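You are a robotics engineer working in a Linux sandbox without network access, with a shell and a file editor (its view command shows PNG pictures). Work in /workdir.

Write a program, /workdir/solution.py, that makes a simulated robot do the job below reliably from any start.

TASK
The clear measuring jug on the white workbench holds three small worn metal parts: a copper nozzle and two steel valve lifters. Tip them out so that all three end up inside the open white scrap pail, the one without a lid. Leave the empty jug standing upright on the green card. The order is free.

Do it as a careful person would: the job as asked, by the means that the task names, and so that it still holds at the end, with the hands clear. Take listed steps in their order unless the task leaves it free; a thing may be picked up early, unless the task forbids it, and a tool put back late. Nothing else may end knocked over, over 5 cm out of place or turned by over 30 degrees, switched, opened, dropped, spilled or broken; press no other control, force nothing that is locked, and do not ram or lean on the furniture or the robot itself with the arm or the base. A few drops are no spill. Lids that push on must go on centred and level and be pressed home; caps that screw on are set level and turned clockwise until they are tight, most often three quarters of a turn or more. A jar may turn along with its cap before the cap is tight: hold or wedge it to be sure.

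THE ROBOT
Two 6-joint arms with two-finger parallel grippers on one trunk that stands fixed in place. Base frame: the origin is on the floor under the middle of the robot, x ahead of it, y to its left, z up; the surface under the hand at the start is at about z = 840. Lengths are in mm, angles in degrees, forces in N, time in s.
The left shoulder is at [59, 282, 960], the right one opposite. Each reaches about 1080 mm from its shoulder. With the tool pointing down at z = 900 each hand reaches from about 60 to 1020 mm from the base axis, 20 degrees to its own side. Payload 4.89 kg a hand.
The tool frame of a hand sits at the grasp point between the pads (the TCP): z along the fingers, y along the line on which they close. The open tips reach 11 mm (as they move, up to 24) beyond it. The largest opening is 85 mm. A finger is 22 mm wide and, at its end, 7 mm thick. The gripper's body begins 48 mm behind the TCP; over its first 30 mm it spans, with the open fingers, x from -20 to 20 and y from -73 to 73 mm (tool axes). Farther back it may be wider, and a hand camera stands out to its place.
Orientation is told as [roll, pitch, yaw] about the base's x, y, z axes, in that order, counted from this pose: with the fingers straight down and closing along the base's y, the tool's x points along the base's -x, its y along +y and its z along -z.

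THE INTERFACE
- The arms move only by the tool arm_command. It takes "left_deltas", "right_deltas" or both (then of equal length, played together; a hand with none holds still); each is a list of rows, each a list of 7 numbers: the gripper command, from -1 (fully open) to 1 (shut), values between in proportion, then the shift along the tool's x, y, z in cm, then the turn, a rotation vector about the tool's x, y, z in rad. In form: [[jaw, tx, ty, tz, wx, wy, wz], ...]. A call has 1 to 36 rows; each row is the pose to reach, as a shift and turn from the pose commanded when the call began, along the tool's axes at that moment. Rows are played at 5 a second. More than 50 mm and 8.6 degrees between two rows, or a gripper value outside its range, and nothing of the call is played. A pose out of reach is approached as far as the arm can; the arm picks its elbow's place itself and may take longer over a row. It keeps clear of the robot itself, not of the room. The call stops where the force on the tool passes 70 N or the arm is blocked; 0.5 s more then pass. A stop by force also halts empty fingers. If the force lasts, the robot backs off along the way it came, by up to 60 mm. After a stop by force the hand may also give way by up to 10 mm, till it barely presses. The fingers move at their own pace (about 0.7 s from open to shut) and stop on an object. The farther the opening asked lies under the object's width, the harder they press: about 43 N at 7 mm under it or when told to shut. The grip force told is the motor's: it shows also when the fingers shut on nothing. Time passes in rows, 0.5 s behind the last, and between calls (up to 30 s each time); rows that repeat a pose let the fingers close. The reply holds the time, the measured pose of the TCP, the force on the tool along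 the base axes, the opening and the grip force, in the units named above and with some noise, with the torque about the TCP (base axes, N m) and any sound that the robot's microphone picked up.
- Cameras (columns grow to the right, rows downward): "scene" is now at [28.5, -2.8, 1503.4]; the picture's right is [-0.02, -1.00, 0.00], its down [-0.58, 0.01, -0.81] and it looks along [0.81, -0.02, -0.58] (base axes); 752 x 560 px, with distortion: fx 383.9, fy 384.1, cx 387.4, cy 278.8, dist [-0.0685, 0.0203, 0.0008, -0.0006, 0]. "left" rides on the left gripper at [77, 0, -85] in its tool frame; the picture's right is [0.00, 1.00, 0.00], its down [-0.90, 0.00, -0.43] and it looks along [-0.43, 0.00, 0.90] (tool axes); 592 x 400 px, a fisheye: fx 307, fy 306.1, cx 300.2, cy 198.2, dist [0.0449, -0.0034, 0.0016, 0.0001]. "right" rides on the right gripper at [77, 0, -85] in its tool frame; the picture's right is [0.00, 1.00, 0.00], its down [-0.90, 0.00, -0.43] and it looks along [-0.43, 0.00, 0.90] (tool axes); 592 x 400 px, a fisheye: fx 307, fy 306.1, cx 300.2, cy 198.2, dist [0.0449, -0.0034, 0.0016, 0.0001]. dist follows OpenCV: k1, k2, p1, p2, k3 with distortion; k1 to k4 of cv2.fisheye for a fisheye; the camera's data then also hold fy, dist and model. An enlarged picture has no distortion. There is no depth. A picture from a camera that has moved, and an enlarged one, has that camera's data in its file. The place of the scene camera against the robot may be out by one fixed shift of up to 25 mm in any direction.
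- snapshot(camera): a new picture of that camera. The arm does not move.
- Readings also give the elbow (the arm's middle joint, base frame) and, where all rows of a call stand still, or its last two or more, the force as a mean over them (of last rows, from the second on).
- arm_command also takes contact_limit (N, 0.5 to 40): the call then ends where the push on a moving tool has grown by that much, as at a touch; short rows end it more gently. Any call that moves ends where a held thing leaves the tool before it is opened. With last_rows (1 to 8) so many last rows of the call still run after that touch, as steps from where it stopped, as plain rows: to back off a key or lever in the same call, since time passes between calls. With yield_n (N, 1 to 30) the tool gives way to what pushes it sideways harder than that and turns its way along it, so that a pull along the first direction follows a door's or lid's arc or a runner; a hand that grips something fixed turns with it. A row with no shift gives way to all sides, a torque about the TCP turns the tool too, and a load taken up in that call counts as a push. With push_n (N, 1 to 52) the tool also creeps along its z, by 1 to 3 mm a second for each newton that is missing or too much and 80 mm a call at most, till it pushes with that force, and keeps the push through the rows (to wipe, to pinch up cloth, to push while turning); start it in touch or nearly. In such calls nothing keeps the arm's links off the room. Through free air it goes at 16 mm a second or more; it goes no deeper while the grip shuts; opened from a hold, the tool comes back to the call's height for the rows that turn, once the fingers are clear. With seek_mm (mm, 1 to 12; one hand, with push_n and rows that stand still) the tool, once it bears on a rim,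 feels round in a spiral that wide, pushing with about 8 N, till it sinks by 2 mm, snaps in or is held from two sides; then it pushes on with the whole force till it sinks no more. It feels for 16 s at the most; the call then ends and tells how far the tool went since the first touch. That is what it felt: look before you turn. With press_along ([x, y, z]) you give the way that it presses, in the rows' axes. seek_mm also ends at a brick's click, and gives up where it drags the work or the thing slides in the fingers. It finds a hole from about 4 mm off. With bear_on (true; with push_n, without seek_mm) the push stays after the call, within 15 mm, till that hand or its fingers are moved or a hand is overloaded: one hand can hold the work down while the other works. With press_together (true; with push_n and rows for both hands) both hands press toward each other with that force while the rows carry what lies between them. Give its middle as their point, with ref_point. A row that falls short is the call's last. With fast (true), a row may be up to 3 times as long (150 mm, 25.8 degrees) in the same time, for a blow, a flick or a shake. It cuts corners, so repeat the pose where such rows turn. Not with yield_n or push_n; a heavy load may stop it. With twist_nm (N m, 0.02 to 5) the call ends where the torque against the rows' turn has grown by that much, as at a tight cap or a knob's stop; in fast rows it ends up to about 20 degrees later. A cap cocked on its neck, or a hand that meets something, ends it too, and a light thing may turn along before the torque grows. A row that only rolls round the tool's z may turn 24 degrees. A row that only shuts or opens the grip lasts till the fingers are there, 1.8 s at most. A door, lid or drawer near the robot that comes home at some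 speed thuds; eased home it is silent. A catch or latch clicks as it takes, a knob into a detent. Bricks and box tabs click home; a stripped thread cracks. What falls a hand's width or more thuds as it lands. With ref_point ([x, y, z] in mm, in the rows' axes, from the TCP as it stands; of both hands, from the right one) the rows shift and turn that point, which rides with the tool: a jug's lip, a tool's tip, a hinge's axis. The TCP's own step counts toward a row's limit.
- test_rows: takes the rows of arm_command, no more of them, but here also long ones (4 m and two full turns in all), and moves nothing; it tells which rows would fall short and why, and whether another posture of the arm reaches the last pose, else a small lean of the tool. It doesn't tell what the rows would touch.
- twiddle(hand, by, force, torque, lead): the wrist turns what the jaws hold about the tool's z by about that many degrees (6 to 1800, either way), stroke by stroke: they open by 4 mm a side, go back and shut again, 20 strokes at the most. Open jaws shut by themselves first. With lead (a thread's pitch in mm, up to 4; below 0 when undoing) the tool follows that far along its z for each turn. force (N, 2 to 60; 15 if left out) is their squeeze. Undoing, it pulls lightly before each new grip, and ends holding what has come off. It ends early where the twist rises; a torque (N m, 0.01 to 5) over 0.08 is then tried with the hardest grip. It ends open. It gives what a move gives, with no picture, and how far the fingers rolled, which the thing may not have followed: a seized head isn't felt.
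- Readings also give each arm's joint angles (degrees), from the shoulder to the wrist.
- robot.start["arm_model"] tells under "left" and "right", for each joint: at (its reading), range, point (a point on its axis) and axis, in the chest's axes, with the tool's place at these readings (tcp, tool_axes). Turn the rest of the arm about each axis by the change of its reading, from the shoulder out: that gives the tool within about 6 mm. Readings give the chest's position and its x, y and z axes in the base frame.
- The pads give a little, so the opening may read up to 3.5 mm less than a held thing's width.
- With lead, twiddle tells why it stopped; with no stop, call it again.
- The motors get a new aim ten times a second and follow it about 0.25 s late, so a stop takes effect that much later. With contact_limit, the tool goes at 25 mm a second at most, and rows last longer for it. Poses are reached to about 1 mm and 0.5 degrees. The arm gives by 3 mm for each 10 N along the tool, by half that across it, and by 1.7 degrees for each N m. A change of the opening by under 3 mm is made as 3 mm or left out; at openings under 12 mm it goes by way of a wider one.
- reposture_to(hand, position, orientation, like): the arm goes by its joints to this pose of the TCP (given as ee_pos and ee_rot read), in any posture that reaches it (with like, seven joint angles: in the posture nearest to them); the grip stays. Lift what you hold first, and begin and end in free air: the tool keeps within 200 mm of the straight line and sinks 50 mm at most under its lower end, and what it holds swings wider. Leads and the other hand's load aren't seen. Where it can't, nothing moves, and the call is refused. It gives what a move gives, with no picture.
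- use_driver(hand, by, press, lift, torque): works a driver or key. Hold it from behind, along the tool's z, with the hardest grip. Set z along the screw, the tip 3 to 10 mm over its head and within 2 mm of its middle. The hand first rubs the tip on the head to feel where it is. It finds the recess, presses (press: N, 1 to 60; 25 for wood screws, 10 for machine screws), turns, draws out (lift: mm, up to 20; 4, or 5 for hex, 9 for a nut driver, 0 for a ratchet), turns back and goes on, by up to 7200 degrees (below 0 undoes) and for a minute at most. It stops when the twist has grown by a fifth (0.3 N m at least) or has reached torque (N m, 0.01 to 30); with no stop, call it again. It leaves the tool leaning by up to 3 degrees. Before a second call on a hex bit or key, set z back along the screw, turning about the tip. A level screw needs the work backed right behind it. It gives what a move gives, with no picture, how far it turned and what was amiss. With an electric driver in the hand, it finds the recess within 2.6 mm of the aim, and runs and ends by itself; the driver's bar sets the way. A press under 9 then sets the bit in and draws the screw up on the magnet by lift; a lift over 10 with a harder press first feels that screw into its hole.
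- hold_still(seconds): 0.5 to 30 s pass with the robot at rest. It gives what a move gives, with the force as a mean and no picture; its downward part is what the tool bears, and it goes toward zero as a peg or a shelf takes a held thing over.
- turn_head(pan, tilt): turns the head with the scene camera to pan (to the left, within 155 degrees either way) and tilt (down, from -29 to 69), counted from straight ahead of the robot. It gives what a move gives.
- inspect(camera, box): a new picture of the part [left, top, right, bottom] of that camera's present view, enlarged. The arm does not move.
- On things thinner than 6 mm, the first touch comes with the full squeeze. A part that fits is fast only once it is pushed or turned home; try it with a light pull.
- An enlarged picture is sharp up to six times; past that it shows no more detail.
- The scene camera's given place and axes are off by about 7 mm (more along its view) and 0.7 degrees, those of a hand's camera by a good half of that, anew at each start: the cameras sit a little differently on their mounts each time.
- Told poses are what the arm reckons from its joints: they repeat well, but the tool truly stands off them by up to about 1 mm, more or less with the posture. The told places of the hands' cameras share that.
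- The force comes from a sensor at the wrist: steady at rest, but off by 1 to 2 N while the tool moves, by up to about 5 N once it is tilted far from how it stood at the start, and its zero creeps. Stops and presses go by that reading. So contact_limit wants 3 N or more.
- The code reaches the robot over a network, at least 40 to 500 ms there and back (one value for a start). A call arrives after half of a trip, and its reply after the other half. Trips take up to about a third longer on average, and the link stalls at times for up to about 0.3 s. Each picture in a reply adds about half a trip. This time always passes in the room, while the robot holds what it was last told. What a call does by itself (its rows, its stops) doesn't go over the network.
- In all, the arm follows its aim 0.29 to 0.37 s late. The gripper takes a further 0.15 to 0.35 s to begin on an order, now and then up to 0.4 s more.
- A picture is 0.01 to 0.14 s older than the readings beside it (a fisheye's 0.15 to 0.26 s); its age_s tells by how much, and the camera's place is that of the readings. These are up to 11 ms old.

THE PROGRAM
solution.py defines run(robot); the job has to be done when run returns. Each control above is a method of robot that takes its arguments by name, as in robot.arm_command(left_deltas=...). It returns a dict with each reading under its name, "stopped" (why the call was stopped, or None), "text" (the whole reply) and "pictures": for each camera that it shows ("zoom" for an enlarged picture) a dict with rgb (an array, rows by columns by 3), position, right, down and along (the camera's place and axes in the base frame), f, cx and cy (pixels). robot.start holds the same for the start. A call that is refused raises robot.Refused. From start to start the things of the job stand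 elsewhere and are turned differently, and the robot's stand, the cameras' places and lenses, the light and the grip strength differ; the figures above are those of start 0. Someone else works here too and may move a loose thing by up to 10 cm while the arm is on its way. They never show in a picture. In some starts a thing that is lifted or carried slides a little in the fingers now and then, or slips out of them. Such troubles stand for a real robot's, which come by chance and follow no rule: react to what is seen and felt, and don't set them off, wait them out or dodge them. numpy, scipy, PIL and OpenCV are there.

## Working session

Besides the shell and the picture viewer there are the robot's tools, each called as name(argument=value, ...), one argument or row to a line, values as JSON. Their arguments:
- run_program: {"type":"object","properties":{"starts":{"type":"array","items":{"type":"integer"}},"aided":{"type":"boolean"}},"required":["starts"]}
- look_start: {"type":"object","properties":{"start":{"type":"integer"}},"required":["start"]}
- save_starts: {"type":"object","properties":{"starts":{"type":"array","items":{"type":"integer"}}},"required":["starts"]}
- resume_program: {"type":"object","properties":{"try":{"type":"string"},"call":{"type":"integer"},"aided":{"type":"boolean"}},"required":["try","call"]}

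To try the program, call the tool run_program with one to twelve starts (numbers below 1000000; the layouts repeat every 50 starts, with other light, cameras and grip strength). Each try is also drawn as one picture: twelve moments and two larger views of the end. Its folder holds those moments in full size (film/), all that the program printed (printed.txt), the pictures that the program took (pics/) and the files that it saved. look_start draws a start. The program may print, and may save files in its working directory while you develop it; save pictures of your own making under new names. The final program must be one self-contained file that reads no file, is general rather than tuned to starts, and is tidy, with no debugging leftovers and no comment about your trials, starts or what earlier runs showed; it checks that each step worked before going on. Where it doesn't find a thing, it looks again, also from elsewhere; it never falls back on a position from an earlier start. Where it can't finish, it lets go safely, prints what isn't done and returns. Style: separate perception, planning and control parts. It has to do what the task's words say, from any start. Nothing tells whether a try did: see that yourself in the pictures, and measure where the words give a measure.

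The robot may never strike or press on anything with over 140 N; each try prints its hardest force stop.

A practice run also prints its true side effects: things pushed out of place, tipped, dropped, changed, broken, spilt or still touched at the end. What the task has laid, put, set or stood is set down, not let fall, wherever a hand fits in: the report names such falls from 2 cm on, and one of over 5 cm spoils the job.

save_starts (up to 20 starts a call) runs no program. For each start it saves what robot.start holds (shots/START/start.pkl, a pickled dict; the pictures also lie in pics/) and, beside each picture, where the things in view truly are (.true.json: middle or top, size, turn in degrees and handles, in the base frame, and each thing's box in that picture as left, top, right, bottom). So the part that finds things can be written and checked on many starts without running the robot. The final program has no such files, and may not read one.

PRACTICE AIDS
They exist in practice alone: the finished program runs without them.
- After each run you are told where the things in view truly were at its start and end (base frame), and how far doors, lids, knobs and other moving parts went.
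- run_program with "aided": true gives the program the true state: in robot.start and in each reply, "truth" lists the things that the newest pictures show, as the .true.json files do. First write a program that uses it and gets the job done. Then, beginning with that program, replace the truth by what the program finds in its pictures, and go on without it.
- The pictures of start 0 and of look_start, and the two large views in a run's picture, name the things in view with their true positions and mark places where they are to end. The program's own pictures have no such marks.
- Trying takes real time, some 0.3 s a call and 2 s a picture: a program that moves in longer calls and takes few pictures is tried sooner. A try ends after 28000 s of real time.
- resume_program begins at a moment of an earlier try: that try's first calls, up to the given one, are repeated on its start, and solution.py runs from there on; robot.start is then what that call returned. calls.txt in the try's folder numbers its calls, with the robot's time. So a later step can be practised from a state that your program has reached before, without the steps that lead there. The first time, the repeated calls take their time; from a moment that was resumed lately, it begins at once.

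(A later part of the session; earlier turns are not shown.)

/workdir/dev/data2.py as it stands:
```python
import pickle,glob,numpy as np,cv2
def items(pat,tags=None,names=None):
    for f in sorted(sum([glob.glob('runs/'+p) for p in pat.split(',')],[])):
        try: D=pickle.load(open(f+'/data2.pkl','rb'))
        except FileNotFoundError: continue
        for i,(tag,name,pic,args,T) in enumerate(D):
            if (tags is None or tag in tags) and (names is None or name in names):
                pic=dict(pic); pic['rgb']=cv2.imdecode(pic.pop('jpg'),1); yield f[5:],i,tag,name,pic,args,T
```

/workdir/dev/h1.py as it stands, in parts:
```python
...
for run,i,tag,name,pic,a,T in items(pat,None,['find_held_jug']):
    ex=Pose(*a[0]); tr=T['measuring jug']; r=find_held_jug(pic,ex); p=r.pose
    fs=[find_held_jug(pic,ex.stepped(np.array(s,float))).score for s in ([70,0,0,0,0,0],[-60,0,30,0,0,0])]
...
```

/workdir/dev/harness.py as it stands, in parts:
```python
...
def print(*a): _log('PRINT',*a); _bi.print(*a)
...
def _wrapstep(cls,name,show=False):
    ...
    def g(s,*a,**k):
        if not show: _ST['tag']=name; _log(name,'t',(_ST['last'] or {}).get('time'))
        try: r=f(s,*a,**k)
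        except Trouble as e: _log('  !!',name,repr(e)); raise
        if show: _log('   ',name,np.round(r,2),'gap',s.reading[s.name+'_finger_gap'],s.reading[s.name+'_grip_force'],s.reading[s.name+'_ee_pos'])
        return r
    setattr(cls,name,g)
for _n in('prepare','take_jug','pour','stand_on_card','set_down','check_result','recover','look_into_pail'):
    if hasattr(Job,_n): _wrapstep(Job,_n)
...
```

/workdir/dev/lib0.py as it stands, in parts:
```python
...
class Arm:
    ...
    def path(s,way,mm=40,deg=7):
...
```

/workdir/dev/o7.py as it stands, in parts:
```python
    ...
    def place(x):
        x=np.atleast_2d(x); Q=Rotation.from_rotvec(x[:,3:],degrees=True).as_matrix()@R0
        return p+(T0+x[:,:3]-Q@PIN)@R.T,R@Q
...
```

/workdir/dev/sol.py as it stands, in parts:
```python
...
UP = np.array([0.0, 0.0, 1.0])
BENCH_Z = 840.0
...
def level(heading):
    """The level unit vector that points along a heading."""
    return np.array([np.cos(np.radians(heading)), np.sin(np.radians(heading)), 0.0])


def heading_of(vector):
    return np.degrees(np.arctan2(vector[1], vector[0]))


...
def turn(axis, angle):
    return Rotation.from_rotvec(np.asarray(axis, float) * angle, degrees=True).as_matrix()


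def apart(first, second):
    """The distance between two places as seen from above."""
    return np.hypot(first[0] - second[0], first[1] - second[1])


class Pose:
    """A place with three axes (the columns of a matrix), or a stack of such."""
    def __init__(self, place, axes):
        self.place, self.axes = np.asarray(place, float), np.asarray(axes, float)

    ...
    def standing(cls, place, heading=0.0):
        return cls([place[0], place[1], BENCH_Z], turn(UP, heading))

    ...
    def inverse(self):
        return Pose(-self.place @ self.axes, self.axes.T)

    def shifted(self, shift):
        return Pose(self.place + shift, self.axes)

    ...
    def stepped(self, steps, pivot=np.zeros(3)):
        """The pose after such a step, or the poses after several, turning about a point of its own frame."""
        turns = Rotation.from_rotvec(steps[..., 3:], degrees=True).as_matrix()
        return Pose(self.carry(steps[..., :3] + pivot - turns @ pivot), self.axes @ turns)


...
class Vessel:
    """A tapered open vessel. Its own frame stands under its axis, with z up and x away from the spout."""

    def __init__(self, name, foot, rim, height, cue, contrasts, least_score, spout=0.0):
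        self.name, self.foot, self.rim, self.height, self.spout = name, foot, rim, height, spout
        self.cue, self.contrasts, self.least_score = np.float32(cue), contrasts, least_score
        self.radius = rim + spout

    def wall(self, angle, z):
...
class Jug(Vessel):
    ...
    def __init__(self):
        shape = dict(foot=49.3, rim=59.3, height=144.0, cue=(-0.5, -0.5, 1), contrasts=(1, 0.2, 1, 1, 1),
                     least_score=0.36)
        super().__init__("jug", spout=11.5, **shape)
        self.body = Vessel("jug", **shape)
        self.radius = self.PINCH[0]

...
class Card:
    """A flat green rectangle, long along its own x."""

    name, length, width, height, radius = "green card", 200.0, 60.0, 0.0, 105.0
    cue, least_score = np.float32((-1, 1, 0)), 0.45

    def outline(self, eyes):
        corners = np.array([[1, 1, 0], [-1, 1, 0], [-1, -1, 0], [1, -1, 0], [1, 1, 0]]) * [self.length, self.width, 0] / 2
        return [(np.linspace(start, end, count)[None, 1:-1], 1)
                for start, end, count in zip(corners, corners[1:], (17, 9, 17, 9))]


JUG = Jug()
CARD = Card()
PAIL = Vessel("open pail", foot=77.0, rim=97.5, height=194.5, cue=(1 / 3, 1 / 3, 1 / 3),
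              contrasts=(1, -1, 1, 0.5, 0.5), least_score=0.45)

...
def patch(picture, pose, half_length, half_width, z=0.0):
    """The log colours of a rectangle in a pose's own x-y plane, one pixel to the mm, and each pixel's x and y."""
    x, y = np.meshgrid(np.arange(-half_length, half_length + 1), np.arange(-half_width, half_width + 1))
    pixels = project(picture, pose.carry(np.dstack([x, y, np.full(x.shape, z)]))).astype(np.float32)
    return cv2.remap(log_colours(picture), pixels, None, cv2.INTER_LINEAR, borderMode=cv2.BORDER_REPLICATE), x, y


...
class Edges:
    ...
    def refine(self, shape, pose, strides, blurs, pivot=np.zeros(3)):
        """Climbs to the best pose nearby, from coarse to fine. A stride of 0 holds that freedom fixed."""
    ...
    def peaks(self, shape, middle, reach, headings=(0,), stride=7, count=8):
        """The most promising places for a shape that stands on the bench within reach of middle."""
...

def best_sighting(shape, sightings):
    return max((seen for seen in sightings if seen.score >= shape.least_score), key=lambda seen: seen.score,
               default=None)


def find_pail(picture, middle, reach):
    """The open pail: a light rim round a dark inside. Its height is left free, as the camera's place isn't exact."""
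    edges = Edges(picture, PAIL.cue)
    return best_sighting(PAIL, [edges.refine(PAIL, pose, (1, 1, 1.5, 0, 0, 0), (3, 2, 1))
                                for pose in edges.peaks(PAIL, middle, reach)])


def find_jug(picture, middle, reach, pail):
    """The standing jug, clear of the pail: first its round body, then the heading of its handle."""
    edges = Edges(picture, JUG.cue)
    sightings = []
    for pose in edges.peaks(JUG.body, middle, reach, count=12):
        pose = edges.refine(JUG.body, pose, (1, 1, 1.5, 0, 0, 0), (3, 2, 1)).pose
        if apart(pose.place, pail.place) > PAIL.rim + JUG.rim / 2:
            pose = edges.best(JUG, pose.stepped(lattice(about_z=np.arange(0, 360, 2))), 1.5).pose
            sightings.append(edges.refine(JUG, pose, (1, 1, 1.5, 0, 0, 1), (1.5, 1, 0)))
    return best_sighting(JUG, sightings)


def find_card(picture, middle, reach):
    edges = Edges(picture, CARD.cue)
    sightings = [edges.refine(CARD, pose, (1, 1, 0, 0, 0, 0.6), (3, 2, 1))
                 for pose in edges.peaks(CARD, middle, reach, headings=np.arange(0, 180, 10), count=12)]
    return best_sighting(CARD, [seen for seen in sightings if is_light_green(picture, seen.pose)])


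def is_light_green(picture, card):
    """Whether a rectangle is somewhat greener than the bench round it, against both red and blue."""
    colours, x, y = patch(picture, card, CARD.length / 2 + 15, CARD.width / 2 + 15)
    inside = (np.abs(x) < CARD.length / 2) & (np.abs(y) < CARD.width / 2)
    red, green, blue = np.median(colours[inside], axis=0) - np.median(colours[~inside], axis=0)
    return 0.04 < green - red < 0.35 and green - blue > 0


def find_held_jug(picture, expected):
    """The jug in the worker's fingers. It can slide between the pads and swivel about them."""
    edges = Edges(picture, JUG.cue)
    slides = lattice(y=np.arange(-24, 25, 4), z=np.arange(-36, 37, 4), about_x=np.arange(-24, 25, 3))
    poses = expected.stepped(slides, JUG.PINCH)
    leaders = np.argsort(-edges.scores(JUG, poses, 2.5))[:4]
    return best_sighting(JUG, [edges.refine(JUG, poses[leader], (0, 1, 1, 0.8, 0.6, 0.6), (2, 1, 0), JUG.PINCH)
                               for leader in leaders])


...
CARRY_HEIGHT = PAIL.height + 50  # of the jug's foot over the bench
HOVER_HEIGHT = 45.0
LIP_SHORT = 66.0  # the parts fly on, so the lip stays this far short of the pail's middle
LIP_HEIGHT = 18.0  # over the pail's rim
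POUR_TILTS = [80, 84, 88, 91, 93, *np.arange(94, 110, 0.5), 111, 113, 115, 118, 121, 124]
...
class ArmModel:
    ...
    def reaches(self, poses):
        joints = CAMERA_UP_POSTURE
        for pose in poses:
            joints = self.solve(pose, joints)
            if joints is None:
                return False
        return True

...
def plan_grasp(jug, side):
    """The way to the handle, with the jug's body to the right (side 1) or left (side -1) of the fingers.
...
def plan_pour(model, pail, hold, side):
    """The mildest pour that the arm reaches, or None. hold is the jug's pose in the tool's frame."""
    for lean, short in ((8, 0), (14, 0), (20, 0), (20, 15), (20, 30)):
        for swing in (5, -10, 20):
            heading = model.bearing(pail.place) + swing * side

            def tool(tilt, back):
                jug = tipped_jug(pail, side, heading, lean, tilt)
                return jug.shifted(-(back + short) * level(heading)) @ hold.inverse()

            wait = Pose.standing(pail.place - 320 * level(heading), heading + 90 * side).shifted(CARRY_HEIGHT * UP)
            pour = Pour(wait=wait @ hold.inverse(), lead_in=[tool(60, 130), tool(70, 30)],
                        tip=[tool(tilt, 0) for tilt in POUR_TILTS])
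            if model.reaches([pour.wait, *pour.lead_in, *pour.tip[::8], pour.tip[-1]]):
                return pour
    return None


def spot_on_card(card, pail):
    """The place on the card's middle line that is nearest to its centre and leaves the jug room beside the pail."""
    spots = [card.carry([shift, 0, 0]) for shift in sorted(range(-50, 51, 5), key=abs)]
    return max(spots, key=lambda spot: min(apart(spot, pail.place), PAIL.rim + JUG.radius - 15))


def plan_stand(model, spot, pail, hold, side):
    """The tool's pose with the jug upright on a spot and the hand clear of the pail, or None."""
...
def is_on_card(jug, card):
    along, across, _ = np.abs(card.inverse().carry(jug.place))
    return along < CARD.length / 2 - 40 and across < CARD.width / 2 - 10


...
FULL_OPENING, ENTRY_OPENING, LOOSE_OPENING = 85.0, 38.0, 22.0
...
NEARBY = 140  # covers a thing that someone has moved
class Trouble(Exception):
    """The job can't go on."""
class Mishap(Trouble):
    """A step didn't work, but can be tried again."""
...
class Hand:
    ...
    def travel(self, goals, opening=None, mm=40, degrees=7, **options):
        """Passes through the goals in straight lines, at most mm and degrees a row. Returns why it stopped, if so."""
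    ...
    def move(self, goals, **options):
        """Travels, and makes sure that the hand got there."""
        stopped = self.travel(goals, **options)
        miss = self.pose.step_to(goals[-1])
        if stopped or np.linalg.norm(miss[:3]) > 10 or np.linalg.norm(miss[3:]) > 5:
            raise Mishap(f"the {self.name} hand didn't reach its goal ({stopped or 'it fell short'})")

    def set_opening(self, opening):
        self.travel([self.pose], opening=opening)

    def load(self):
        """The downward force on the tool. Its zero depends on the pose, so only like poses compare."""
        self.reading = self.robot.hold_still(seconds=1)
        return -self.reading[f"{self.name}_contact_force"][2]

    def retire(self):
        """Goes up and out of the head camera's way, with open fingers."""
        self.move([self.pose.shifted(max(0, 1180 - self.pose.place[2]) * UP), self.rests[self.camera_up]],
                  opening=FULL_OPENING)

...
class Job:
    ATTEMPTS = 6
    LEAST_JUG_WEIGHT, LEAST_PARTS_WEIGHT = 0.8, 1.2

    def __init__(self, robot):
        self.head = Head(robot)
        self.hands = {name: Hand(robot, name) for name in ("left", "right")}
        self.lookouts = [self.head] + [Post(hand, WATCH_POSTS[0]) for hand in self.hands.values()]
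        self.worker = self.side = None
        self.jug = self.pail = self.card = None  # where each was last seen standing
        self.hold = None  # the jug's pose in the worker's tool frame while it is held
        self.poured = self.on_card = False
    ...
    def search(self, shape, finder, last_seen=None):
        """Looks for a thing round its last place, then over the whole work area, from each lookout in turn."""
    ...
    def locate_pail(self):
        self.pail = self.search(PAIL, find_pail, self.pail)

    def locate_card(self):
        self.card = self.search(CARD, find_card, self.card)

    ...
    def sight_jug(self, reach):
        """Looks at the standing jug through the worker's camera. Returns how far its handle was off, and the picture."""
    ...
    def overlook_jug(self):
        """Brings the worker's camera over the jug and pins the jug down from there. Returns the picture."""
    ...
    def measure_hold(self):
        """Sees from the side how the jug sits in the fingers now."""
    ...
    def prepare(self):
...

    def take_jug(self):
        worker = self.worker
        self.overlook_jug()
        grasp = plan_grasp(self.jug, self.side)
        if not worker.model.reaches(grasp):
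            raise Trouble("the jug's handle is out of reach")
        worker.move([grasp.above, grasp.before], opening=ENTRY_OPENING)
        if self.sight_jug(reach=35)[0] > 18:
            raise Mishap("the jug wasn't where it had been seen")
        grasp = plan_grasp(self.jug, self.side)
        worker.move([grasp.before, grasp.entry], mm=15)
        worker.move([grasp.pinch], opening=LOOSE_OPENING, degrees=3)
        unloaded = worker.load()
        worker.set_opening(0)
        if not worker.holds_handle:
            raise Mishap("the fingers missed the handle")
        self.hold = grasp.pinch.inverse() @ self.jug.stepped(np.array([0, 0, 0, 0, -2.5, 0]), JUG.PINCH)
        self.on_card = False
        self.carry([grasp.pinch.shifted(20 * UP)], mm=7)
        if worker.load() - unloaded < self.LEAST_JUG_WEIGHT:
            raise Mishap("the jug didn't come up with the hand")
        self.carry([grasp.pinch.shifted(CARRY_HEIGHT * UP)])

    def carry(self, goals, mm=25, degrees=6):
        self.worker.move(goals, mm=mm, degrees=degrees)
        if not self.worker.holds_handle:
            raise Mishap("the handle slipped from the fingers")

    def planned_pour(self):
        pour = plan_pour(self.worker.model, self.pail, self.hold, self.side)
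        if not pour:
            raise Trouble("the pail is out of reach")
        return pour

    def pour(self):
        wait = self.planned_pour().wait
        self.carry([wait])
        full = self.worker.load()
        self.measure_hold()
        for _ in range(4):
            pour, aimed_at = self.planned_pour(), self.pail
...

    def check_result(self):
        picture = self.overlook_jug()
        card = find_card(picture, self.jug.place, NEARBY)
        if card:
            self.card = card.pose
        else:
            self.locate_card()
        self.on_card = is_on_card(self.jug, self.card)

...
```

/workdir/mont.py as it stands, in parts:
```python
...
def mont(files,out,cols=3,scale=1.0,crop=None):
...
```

View /workdir/v/held.png

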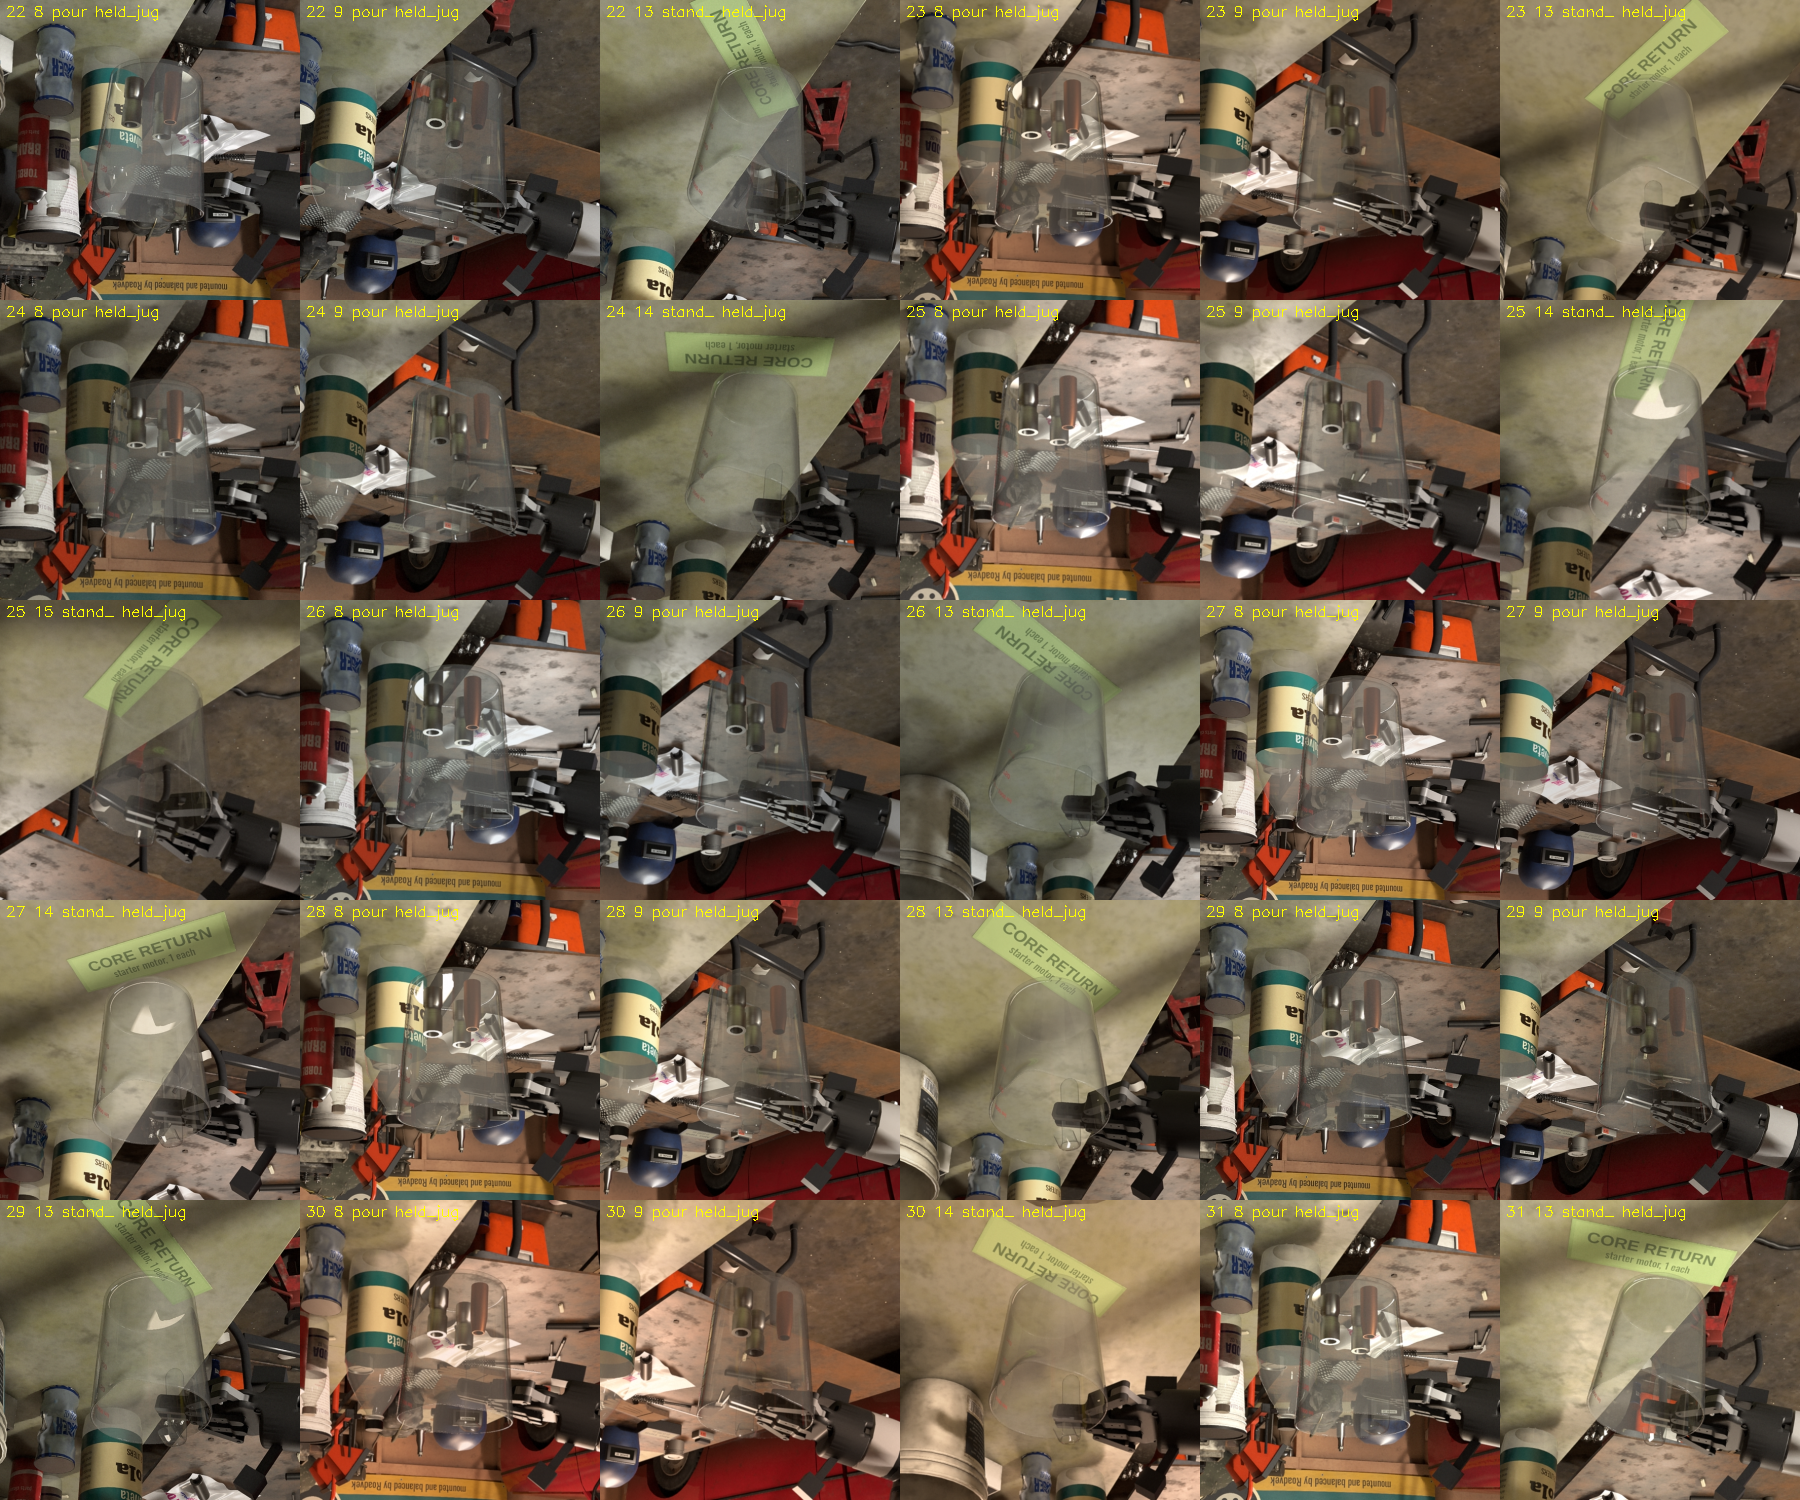

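```bash
cd /workdir; grep -h heard runs/01[0-3]_*/log.txt | sed 's/.*heard/heard/' | sort | uniq -c; for d in runs/013_*; do grep -h " load " $d/log.txt | awk '{printf "%s ",$2} END{print ""}'; done; python3 - <<'E'
import sys; sys.path[:0]=['dev','.']
from data2 import *; from mont import mont; from sol import *
ims=[]
for run,i,tag,name,pic,a,T in items('013_start2[2-9]'):
    if (name=='find_jug' and tag in('take_jug','check_result') and pic['along'][2]<-.8):
        t=T['measuring jug']; p=Pose.standing(t['centre'],t['yaw']).stepped(np.array([-14.5,0,0,0,0,0.]))
        c,x,y=patch(pic,p,70,70,10.); im=(np.exp(c)-15).clip(0,255).astype(np.uint8)[:,:,::-1]; ims.append(cv2.resize(im,(200,200)))
    if tag=='peer':
        ims.append(cv2.resize(pic['rgb'][:,:,::-1],(200,200),interpolation=cv2.INTER_AREA))
mont(ims,'v/emp.png',6,1.)
E
```

```text
      3 heard: thud']
     12 heard: thud, thud']
      4 heard: thud, thud, thud']
      2 heard: thud, thud, thud, thud']
-0.7 3.6 2.1 0.9 
-1.6 2.6 2.1 -0.0 
2.6 6.1 5.3 2.6 
0.3 4.8 2.3 -0.2 
-1.8 2.2 3.9 1.7 
-1.1 3.2 2.5 0.3 
-0.0 3.2 3.6 1.6 
2.7 7.3 8.4 5.4 
2.4 6.9 8.3 5.5 
2.0 7.0 6.3 4.2 
```

View /workdir/v/emp.png

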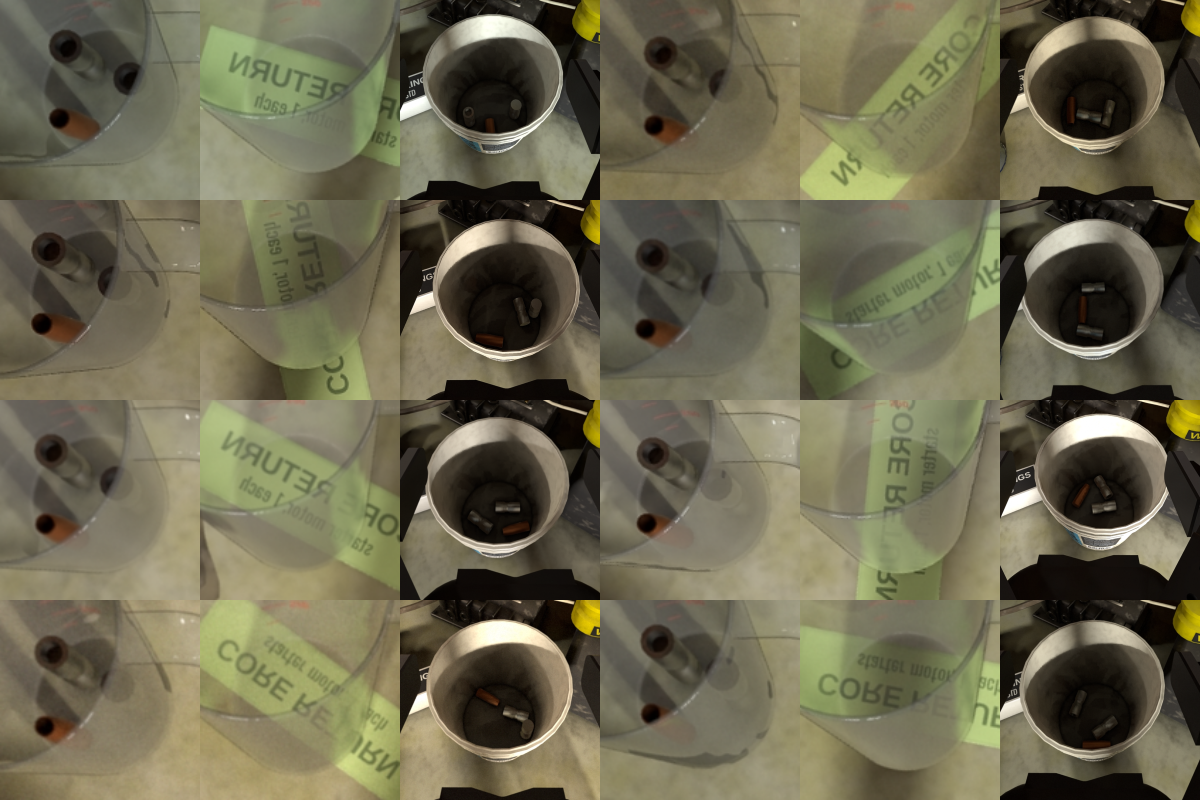

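```bash
cd /workdir; cp dev/sol.py dev/sol_v1.py; python3 - <<'E'
s=open('dev/sol.py').read()
def rep(a,b):
    global s
    assert s.count(a)==1,(s.count(a),a); s=s.replace(a,b)
# thresholds per finder
rep('''def __init__(self, name, foot, rim, height, cue, contrasts, least_score, spout=0.0):''','''def __init__(self, name, foot, rim, height, cue, contrasts, spout=0.0):''')
rep('''        self.cue, self.contrasts, self.least_score = np.float32(cue), contrasts, least_score
        self.radius = rim + spout
''','''        self.cue, self.contrasts, self.radius = np.float32(cue), contrasts, rim + spout
''')
rep('''contrasts=(1, 0.2, 1, 1, 1),
                     least_score=0.36)''','''contrasts=(1, 0.2, 1, 1, 1))''')
rep('''    cue, least_score = np.float32((-1, 1, 0)), 0.45
''','''    cue = np.float32((-1, 1, 0))
''')
rep('''PAIL = Vessel("open pail", foot=77.0, rim=97.5, height=194.5, cue=(1 / 3, 1 / 3, 1 / 3),
              contrasts=(1, -1, 1, 0.5, 0.5), least_score=0.45)''','''PAIL = Vessel("open pail", foot=77.0, rim=97.5, height=194.5, cue=[1 / 3] * 3, contrasts=(1, -1, 1, 0.5, 0.5))''')
rep('''def best_sighting(shape, sightings):
    return max((seen for seen in sightings if seen.score >= shape.least_score), key=lambda seen: seen.score,
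               default=None)''','''def best_sighting(sightings, least_score):
    return max((seen for seen in sightings if seen.score >= least_score), key=lambda seen: seen.score, default=None)''')
rep('''    return best_sighting(PAIL, [edges.refine(PAIL, pose, (1, 1, 1.5, 0, 0, 0), (3, 2, 1))
                                for pose in edges.peaks(PAIL, middle, reach)])''','''    return best_sighting([edges.refine(PAIL, pose, (1, 1, 1.5, 0, 0, 0), (3, 2, 1))
                          for pose in edges.peaks(PAIL, middle, reach)], least_score=0.45)''')
rep('best_sighting(JUG, sightings)','best_sighting(sightings, least_score=0.36)')
rep('best_sighting(CARD, [seen for seen in sightings if is_light_green(picture, seen.pose)])','best_sighting([seen for seen in sightings if is_light_green(picture, seen.pose)], least_score=0.45)')
rep('''    return best_sighting(JUG, [edges.refine(JUG, poses[leader], (0, 1, 1, 0.8, 0.6, 0.6), (2, 1, 0), JUG.PINCH)
                               for leader in leaders])''','''    return best_sighting([edges.refine(JUG, poses[leader], (0, 1, 1, 0.8, 0.6, 0.6), (2, 1, 0), JUG.PINCH)
                          for leader in leaders], least_score=0.28)''')
rep('LIP_SHORT = 66.0','LIP_SHORT = 25.0')
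i=s.index('    def take_jug(self):')
s=s[:i]+'''    def take_jug(self):
        worker = self.worker
        self.overlook_jug()
        grasp = plan_grasp(self.jug, self.side)
        if not worker.model.reaches(grasp):
            raise Trouble("the jug's handle is out of reach")
        worker.move([grasp.above, grasp.before], opening=ENTRY_OPENING)
        if self.sight_jug(reach=35)[0] > 18:
            raise Mishap("the jug wasn't where it had been seen")
        grasp = plan_grasp(self.jug, self.side)
        worker.move([grasp.before, grasp.entry], mm=15)
        worker.move([grasp.pinch], opening=LOOSE_OPENING, degrees=3)
        worker.set_opening(0)
        if not worker.holds_handle:
            raise Mishap("the fingers missed the handle")
        self.hold = grasp.pinch.inverse() @ self.jug.stepped(np.array([0, 0, 0, 0, -2.5, 0]), JUG.PINCH)
        self.on_card = False
        self.carry([grasp.pinch.shifted(20 * UP)], mm=7)
        self.carry([grasp.pinch.shifted(CARRY_HEIGHT * UP)])

    def carry(self, goals, mm=25, degrees=6):
        self.worker.move(goals, mm=mm, degrees=degrees)
        if not self.worker.holds_handle:
            raise Mishap("the handle slipped from the fingers")

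    def planned_pour(self):
        pour = plan_pour(self.worker.model, self.pail, self.hold, self.side)
        if not pour:
            raise Trouble("the pail is out of reach")
        return pour

    def aim_at_pail(self):
        """Brings the half-tipped jug over the pail, and sees that the pail is still there. Returns the plan."""
        self.carry([self.planned_pour().wait])
        self.measure_hold()
        self.carry([self.planned_pour().lead_in])
        for _ in range(5):
            pour, aimed_at = self.planned_pour(), self.pail
            self.carry(pour.tip[:1])
            self.locate_pail()
            if apart(self.pail.place, aimed_at.place) < 12:
                return self.planned_pour()
        raise Trouble("the pail doesn't stay in one place")

    def pour(self):
        pour = self.aim_at_pail()
        full = self.worker.load()
        self.carry(pour.tip)
        self.carry([*pour.tip[::-8], pour.tip[0]])
        self.poured = full - self.worker.load() > self.LEAST_PARTS_WEIGHT
        self.carry([pour.lead_in, pour.wait])
        self.locate_pail()

    def planned_stand(self, spot):
        stand = plan_stand(self.worker.model, spot, self.pail, self.hold, self.side)
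        if not stand:
            raise Trouble("the place for the jug is out of reach")
        return stand

    def hover_over(self, spot):
        """Brings the jug, upright, to just over a spot on the bench."""
        stand = self.planned_stand(spot)
        self.carry([stand.shifted(CARRY_HEIGHT * UP), stand.shifted(2 * HOVER_HEIGHT * UP)])
        self.measure_hold()
        self.carry([self.planned_stand(spot).shifted(HOVER_HEIGHT * UP)])

    def stand_on_card(self):
        self.locate_card()
        aimed_at = spot_on_card(self.card, self.pail)
        self.hover_over(aimed_at)
        self.locate_card()
        spot = spot_on_card(self.card, self.pail)
        if apart(spot, aimed_at) > 25:
            raise Mishap("the card wasn't where it had been seen")
        self.set_down(spot)

    def set_down(self, spot):
        """Lowers the hovering jug until the bench takes it, and lets go."""
        stand = self.planned_stand(spot)
        self.carry([stand.shifted(HOVER_HEIGHT * UP)])
        for _ in range(3):
            touched = self.worker.travel([stand.shifted(-25 * UP)], mm=3, contact_limit=4)
            if touched and self.worker.pose.place[2] < stand.place[2] + 18:
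                jug = self.worker.pose @ self.hold
                self.jug = Pose.standing(jug.place, jug.heading)
                return self.let_go()
        raise Mishap("the jug didn't meet the bench where it should")

    def let_go(self):
        """Loosens the fingers, draws them off the handle and rises."""
        self.hold = None
        self.worker.set_opening(max(LOOSE_OPENING + 2, self.worker.opening))
        tool = self.worker.pose
        clear = tool.shifted(-75 * level(heading_of(tool.axes[:, 2])))
        self.worker.travel([clear, clear.shifted(130 * UP)], mm=25)

    def check_result(self):
        picture = self.overlook_jug()
        card = find_card(picture, self.jug.place, NEARBY)
        if card:
            self.card = card.pose
        else:
            self.locate_card()
        self.on_card = is_on_card(self.jug, self.card)
        if not self.on_card:
            raise Mishap("the jug stands beside the card")

    def recover(self):
        """After a mishap: lifts the jug clear and rights it if it is still held, or else gets the hand clear."""
        if self.hold and self.worker.holds_handle:
            self.worker.travel(plan_righting(self.worker.pose, self.hold), mm=25, degrees=6)
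        else:
            self.let_go()

    # ---- the whole job ----

    def work(self):
        self.prepare()
        for _ in range(self.ATTEMPTS):
            try:
                if not self.hold:
                    self.take_jug()
                if not self.poured:
                    self.pour()
                self.stand_on_card()
                return self.check_result()
            except Mishap as mishap:
                print(f"Trying again: {mishap}.")
                self.recover()
        raise Trouble("too many steps went wrong")

    def withdraw(self):
        """Puts a jug that is still held back where it was taken from, and gets the hand clear."""
        if self.hold:
            self.recover()
        if self.hold:
            self.hover_over(self.jug.place)
            self.set_down(self.jug.place)
        if self.worker:
            self.worker.retire()

    def report(self):
        undone = [step for step, done in (("the parts aren't tipped into the pail", self.poured),
                                          ("the jug doesn't stand on the green card", self.on_card),
                                          ("the jug is still held", not self.hold)) if not done]
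        print(f"Not done: {'; '.join(undone)}." if undone else "Done: the parts are in the pail, the jug is on the card.")


def run(robot):
    job = Job(robot)
    for stage in (job.work, job.withdraw):
        try:
            stage()
        except (Trouble, robot.Refused) as trouble:
            print(f"Stopped: {trouble}.")
    job.report()
'''
rep('''lead_in=[tool(60, 130), tool(70, 30)],
                        tip=[tool(tilt, 0) for tilt in POUR_TILTS])''','''lead_in=tool(60, 130), tip=[tool(tilt, 0) for tilt in POUR_TILTS])''')
rep('[pour.wait, *pour.lead_in, *pour.tip[::8]','[pour.wait, pour.lead_in, *pour.tip[::8]')
rep('''def spot_on_card(card, pail):''','''def plan_righting(tool, hold):
    """Lifts the held jug straight up until it can swing freely over the pail, and turns it upright there."""
    jug = tool @ hold
    raised = tool.shifted(max(0, BENCH_Z + PAIL.height + 2 * JUG.radius - tool.place[2]) * UP)
    return [raised, Pose(raised.place, turn(UP, heading_of(jug.axes[:, 1]) - 90) @ hold.axes.T)]


def spot_on_card(card, pail):''')
rep("    LEAST_JUG_WEIGHT, LEAST_PARTS_WEIGHT = 0.8, 1.2\n","    LEAST_PARTS_WEIGHT = 1.2\n")
open('dev/sol.py','w').write(s)
h=open('dev/harness.py').read()
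h=h.replace("s.reading[s.name+'_ee_pos'])","s.reading[s.name+'_ee_pos'],'F',s.reading[s.name+'_contact_force'],'T',s.reading[s.name+'_torque'],'t',s.reading['time'])")
h=h.replace("'recover','look_into_pail'","'recover','withdraw'")
open('dev/harness.py','w').write(h)
E
cat > dev/sum2.py <<'E'
import sys,glob,re,numpy as np
sh=[]
for d in sorted(sum([glob.glob('runs/'+p) for p in sys.argv[1].split(',')],[])):
    L=open(d+'/log.txt').read().split('\n')
    lo=[l for l in L if ' load ' in l]; w=[float(l.split()[1]) for l in lo]
    tq=[np.array(eval(re.search(r'T (\[.*?\])',l).group(1))) for l in lo if ' T [' in l]
    mv=[np.array(eval(m[1]))-eval(m[0]) for l in L if 'MOVED white' in l for m in [re.findall(r'\[.*?\]',l)]]
    mv=np.sum(mv,0)[:2] if mv else np.zeros(2); sh.append(np.hypot(*mv))
    E={e[0]:e[1:] for e in eval([l for l in L if l.startswith('END')][0][4:])}
    j,c=E['measuring'],E['green par']; a=np.radians(j[1]); ax=np.array(j[0][:2])-14.5*np.array([np.cos(a),np.sin(a)]); b=np.radians(c[1]); R=np.array([[np.cos(b),np.sin(b)],[-np.sin(b),np.cos(b)]])
    sc=lambda n:min([float(l.split()[1].replace('NONE','0')) for l in L if l.strip().startswith(n+' ')] or [9])
    print(d[5:],'dW',np.round(np.array(w[::2][:len(w)//2])-w[1::2],1),'dT',np.round(tq[0]-tq[1],2)[0] if len(tq)>1 else '','shove',mv,'%.0f'%sh[-1],'axis',(R@(ax-c[0][:2])).round(),'box',(R@(np.array(j[0][:2])-c[0][:2])).round(),'tilt',j[2],'min',[sc(n) for n in('find_pail','find_card','find_jug','find_held_jug')],[l[6:60] for l in L if l.startswith('PRINT') and 'Done' not in l],[l[:90] for l in L if 'MOVED green' in l or 'Traceback' in l])
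print('shove mean %.1f max %.0f'%(np.mean(sh),max(sh)),np.sort(sh).round())
E
cat dev/sol.py dev/harness.py > solution.py; python3 -c "import solution"; rm -f log.txt
```

```text
(no output)
```

run_program(
  starts=[50,51,52,53,54,55,56,57,58,59,60,61],
  aided=true,
)

```text
start 50: the program ran to its end; ended at 114 s after 76 calls; force stops 0; side effects: none; picture: runs/016_start50/film.png
truly, at the start (base frame, mm): torch nozzle middle [749.0, 205.0, 870.0], turned -45.0 degrees; white scrap pail middle [975.0, 99.0, 937.0], turned -117.0 degrees; valve lifter middle [737.0, 253.0, 869.0], turned -45.0 degrees; valve lifter middle [779.0, 239.0, 869.0], turned -45.0 degrees; measuring jug middle [746.0, 244.0, 912.0], turned 135.0 degrees; green parts card middle [595.0, 23.0, 840.0], turned -123.0 degrees
truly, at the end (base frame, mm): white scrap pail middle [976.0, 90.0, 937.0], turned -114.0 degrees; measuring jug middle [593.0, 23.0, 913.0], turned 80.0 degrees; green parts card middle [595.0, 23.0, 840.0], turned -123.0 degrees; black bottle cap middle [891.0, 418.0, 1152.0], turned -82.0 degrees
truly, parts that move: first aid cabinet door turns from 0 (shut) to 105 (open) degrees: 0 at the start, 0 to 0 on the way, 0 at the end; engine fan turns from 0 (shut) to 360 (open) degrees: -0 at the start, -0 to -0 on the way, -0 at the end
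Done: the parts are in the pail, the jug is on the card.

start 51: the program ran to its end; ended at 124 s after 73 calls; force stops 0; side effects: none; picture: runs/016_start51/film.png
truly, at the start (base frame, mm): torch nozzle middle [714.0, 170.0, 870.0], turned -45.0 degrees; white scrap pail middle [940.0, 64.0, 937.0], turned -117.0 degrees; valve lifter middle [701.0, 218.0, 869.0], turned -45.0 degrees; valve lifter middle [744.0, 204.0, 869.0], turned -45.0 degrees; measuring jug middle [711.0, 208.0, 912.0], turned 135.0 degrees; green parts card middle [536.0, -1.0, 840.0], turned 5.0 degrees
truly, at the end (base frame, mm): white scrap pail middle [940.0, 45.0, 937.0], turned -116.0 degrees; measuring jug middle [540.0, 4.0, 913.0], turned 76.0 degrees; green parts card middle [536.0, -1.0, 840.0], turned 5.0 degrees; black bottle cap middle [856.0, 382.0, 1152.0], turned -82.0 degrees; cola bottle middle [856.0, 382.0, 992.0], turned -82.0 degrees
truly, parts that move: first aid cabinet door turns from 0 (shut) to 105 (open) degrees: 0 at the start, 0 to 0 on the way, 0 at the end; engine fan turns from 0 (shut) to 360 (open) degrees: -0 at the start, -0 to -0 on the way, -0 at the end
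Done: the parts are in the pail, the jug is on the card.

start 52: the program ran to its end; ended at 113 s after 79 calls; force stops 0; side effects: none; picture: runs/016_start52/film.png
truly, at the start (base frame, mm): torch nozzle middle [714.0, 170.0, 870.0], turned -45.0 degrees; white scrap pail middle [940.0, 64.0, 937.0], turned -117.0 degrees; valve lifter middle [701.0, 218.0, 869.0], turned -45.0 degrees; valve lifter middle [744.0, 204.0, 869.0], turned -45.0 degrees; measuring jug middle [711.0, 209.0, 912.0], turned 135.0 degrees; green parts card middle [675.0, -39.0, 840.0], turned 64.0 degrees; black bottle cap middle [856.0, 382.0, 1152.0], turned -82.0 degrees
truly, at the end (base frame, mm): white scrap pail middle [938.0, 46.0, 937.0], turned -118.0 degrees; measuring jug middle [676.0, -35.0, 913.0], turned 78.0 degrees; green parts card middle [675.0, -39.0, 840.0], turned 64.0 degrees; black bottle cap middle [856.0, 382.0, 1152.0], turned -82.0 degrees; cola bottle middle [856.0, 382.0, 992.0], turned -82.0 degrees
truly, parts that move: first aid cabinet door turns from 0 (shut) to 105 (open) degrees: 0 at the start, 0 to 0 on the way, 0 at the end
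Done: the parts are in the pail, the jug is on the card.

start 53: the program ran to its end; ended at 101 s after 79 calls; force stops 0; side effects: none; picture: runs/016_start53/film.png
truly, at the start (base frame, mm): torch nozzle middle [714.0, 170.0, 870.0], turned -45.0 degrees; white scrap pail middle [940.0, 64.0, 937.0], turned -117.0 degrees; valve lifter middle [701.0, 218.0, 869.0], turned -45.0 degrees; valve lifter middle [744.0, 204.0, 869.0], turned -45.0 degrees; measuring jug middle [711.0, 208.0, 912.0], turned 135.0 degrees; green parts card middle [575.0, -93.0, 840.0], turned 73.0 degrees
truly, at the end (base frame, mm): white scrap pail middle [934.0, 46.0, 937.0], turned -114.0 degrees; measuring jug middle [576.0, -90.0, 913.0], turned 69.0 degrees; green parts card middle [575.0, -93.0, 840.0], turned 74.0 degrees; black bottle cap middle [856.0, 382.0, 1152.0], turned -82.0 degrees; cola bottle middle [856.0, 382.0, 992.0], turned -82.0 degrees
truly, parts that move: first aid cabinet door turns from 0 (shut) to 105 (open) degrees: 0 at the start, 0 to 0 on the way, 0 at the end; engine fan turns from 0 (shut) to 360 (open) degrees: -0 at the start, -0 to -0 on the way, -0 at the end
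Done: the parts are in the pail, the jug is on the card.

start 54: the program ran to its end; ended at 95 s after 73 calls; force stops 0; side effects: none; picture: runs/016_start54/film.png
truly, at the start (base frame, mm): torch nozzle middle [750.0, 134.0, 870.0], turned -45.0 degrees; white scrap pail middle [975.0, 28.0, 937.0], turned -117.0 degrees; valve lifter middle [737.0, 182.0, 869.0], turned -45.0 degrees; valve lifter middle [779.0, 168.0, 869.0], turned -45.0 degrees; measuring jug middle [746.0, 173.0, 912.0], turned 135.0 degrees; green parts card middle [558.0, 60.0, 840.0], turned 79.0 degrees; black bottle cap middle [892.0, 347.0, 1152.0], turned -82.0 degrees; cola bottle middle [892.0, 347.0, 992.0], turned -82.0 degrees
truly, at the end (base frame, mm): white scrap pail middle [969.0, 18.0, 937.0], turned -118.0 degrees; measuring jug middle [562.0, 71.0, 913.0], turned 80.0 degrees; green parts card middle [558.0, 60.0, 840.0], turned 79.0 degrees; black bottle cap middle [892.0, 347.0, 1152.0], turned -82.0 degrees
Done: the parts are in the pail, the jug is on the card.

start 55: the program ran to its end; ended at 108 s after 79 calls; force stops 0; side effects: none; picture: runs/016_start55/film.png
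truly, at the start (base frame, mm): torch nozzle middle [785.0, 170.0, 870.0], turned -45.0 degrees; white scrap pail middle [1011.0, 64.0, 937.0], turned -117.0 degrees; valve lifter middle [772.0, 218.0, 869.0], turned -45.0 degrees; valve lifter middle [815.0, 204.0, 869.0], turned -45.0 degrees; measuring jug middle [782.0, 209.0, 912.0], turned 135.0 degrees; green parts card middle [573.0, 43.0, 840.0], turned 60.0 degrees
truly, at the end (base frame, mm): white scrap pail middle [1025.0, 31.0, 937.0], turned -130.0 degrees; measuring jug middle [583.0, 49.0, 913.0], turned 70.0 degrees; green parts card middle [572.0, 42.0, 840.0], turned 60.0 degrees; black bottle cap middle [927.0, 382.0, 1152.0], turned -82.0 degrees
Done: the parts are in the pail, the jug is on the card.

start 56: the program ran to its end; ended at 121 s after 69 calls; force stops 0; side effects: none; picture: runs/016_start56/film.png
truly, at the start (base frame, mm): torch nozzle middle [714.0, 170.0, 870.0], turned -45.0 degrees; white scrap pail middle [940.0, 64.0, 937.0], turned -117.0 degrees; valve lifter middle [701.0, 218.0, 869.0], turned -45.0 degrees; valve lifter middle [744.0, 204.0, 869.0], turned -45.0 degrees; measuring jug middle [711.0, 208.0, 912.0], turned 135.0 degrees; green parts card middle [500.0, 76.0, 840.0], turned 57.0 degrees
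truly, at the end (base frame, mm): white scrap pail middle [937.0, 44.0, 937.0], turned -117.0 degrees; measuring jug middle [502.0, 78.0, 913.0], turned 80.0 degrees; green parts card middle [500.0, 76.0, 840.0], turned 57.0 degrees; black bottle cap middle [856.0, 382.0, 1152.0], turned -82.0 degrees; cola bottle middle [856.0, 382.0, 992.0], turned -82.0 degrees
truly, parts that move: first aid cabinet door turns from 0 (shut) to 105 (open) degrees: 0 at the start, 0 to 0 on the way, 0 at the end
Done: the parts are in the pail, the jug is on the card.

start 57: the program ran to its end; ended at 108 s after 79 calls; force stops 0; side effects: none; picture: runs/016_start57/film.png
truly, at the start (base frame, mm): torch nozzle middle [750.0, 205.0, 870.0], turned -45.0 degrees; white scrap pail middle [975.0, 99.0, 937.0], turned -117.0 degrees; valve lifter middle [737.0, 253.0, 869.0], turned -45.0 degrees; valve lifter middle [779.0, 239.0, 869.0], turned -45.0 degrees; measuring jug middle [746.0, 244.0, 912.0], turned 135.0 degrees; green parts card middle [786.0, 57.0, 840.0], turned 43.0 degrees
truly, at the end (base frame, mm): white scrap pail middle [975.0, 82.0, 937.0], turned -116.0 degrees; measuring jug middle [782.0, 64.0, 913.0], turned 90.0 degrees; green parts card middle [786.0, 57.0, 840.0], turned 43.0 degrees; black bottle cap middle [892.0, 417.0, 1152.0], turned -82.0 degrees
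truly, parts that move: first aid cabinet door turns from 0 (shut) to 105 (open) degrees: 0 at the start, 0 to 0 on the way, 0 at the end
Done: the parts are in the pail, the jug is on the card.

start 58: the program ran to its end; ended at 124 s after 76 calls; force stops 0; side effects: none; picture: runs/016_start58/film.png
truly, at the start (base frame, mm): torch nozzle middle [714.0, 170.0, 870.0], turned -45.0 degrees; white scrap pail middle [940.0, 64.0, 937.0], turned -117.0 degrees; valve lifter middle [701.0, 218.0, 869.0], turned -45.0 degrees; valve lifter middle [744.0, 204.0, 869.0], turned -45.0 degrees; measuring jug middle [711.0, 208.0, 912.0], turned 135.0 degrees; green parts card middle [617.0, -21.0, 840.0], turned -178.0 degrees
truly, at the end (base frame, mm): white scrap pail middle [948.0, 39.0, 937.0], turned -116.0 degrees; measuring jug middle [615.0, -10.0, 913.0], turned 75.0 degrees; green parts card middle [617.0, -20.0, 840.0], turned -178.0 degrees; black bottle cap middle [856.0, 382.0, 1152.0], turned -82.0 degrees; cola bottle middle [856.0, 382.0, 992.0], turned -82.0 degrees
truly, parts that move: first aid cabinet door turns from 0 (shut) to 105 (open) degrees: 0 at the start, 0 to 0 on the way, 0 at the end
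Done: the parts are in the pail, the jug is on the card.

start 59: the program ran to its end; ended at 122 s after 76 calls; force stops 0; side effects: none; picture: runs/016_start59/film.png
truly, at the start (base frame, mm): torch nozzle middle [714.0, 170.0, 870.0], turned -45.0 degrees; white scrap pail middle [940.0, 64.0, 937.0], turned -117.0 degrees; valve lifter middle [701.0, 218.0, 869.0], turned -45.0 degrees; valve lifter middle [744.0, 204.0, 869.0], turned -45.0 degrees; measuring jug middle [711.0, 208.0, 912.0], turned 135.0 degrees; green parts card middle [619.0, -24.0, 840.0], turned 88.0 degrees
truly, at the end (base frame, mm): white scrap pail middle [940.0, 62.0, 937.0], turned -117.0 degrees; measuring jug middle [618.0, 16.0, 913.0], turned 107.0 degrees; green parts card middle [619.0, -19.0, 840.0], turned 92.0 degrees; black bottle cap middle [856.0, 382.0, 1152.0], turned -82.0 degrees; cola bottle middle [856.0, 382.0, 992.0], turned -82.0 degrees
truly, parts that move: first aid cabinet door turns from 0 (shut) to 105 (open) degrees: 0 at the start, 0 to 0 on the way, 0 at the end; engine fan turns from 0 (shut) to 360 (open) degrees: -0 at the start, -0 to -0 on the way, -0 at the end
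Done: the parts are in the pail, the jug is on the card.

start 60: the program ran to its end; ended at 115 s after 73 calls; force stops 0; side effects: none; picture: runs/016_start60/film.png
truly, at the start (base frame, mm): torch nozzle middle [749.0, 135.0, 870.0], turned -45.0 degrees; white scrap pail middle [975.0, 29.0, 937.0], turned -117.0 degrees; valve lifter middle [737.0, 183.0, 869.0], turned -45.0 degrees; valve lifter middle [779.0, 169.0, 869.0], turned -45.0 degrees; measuring jug middle [746.0, 173.0, 912.0], turned 135.0 degrees; green parts card middle [580.0, 27.0, 840.0], turned 143.0 degrees
truly, at the end (base frame, mm): white scrap pail middle [979.0, 21.0, 937.0], turned -116.0 degrees; measuring jug middle [580.0, 34.0, 913.0], turned 79.0 degrees; green parts card middle [580.0, 27.0, 840.0], turned 143.0 degrees; black bottle cap middle [891.0, 347.0, 1152.0], turned -82.0 degrees
Done: the parts are in the pail, the jug is on the card.

start 61: the program ran to its end; ended at 98 s after 73 calls; force stops 0; side effects: none; picture: runs/016_start61/film.png
truly, at the start (base frame, mm): torch nozzle middle [714.0, 170.0, 870.0], turned -45.0 degrees; white scrap pail middle [940.0, 64.0, 937.0], turned -117.0 degrees; valve lifter middle [701.0, 218.0, 869.0], turned -45.0 degrees; valve lifter middle [744.0, 204.0, 869.0], turned -45.0 degrees; measuring jug middle [711.0, 208.0, 912.0], turned 135.0 degrees; green parts card middle [610.0, -101.0, 840.0], turned -171.0 degrees
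truly, at the end (base frame, mm): white scrap pail middle [932.0, 51.0, 937.0], turned -122.0 degrees; measuring jug middle [618.0, -86.0, 913.0], turned 71.0 degrees; green parts card middle [610.0, -101.0, 840.0], turned -171.0 degrees; black bottle cap middle [856.0, 382.0, 1152.0], turned -82.0 degrees; cola bottle middle [856.0, 382.0, 992.0], turned -82.0 degrees
truly, parts that move: first aid cabinet door turns from 0 (shut) to 105 (open) degrees: 0 at the start, 0 to 0 on the way, 0 at the end; engine fan turns from 0 (shut) to 360 (open) degrees: -0 at the start, -0 to -0 on the way, -0 at the end
Done: the parts are in the pail, the jug is on the card.
```

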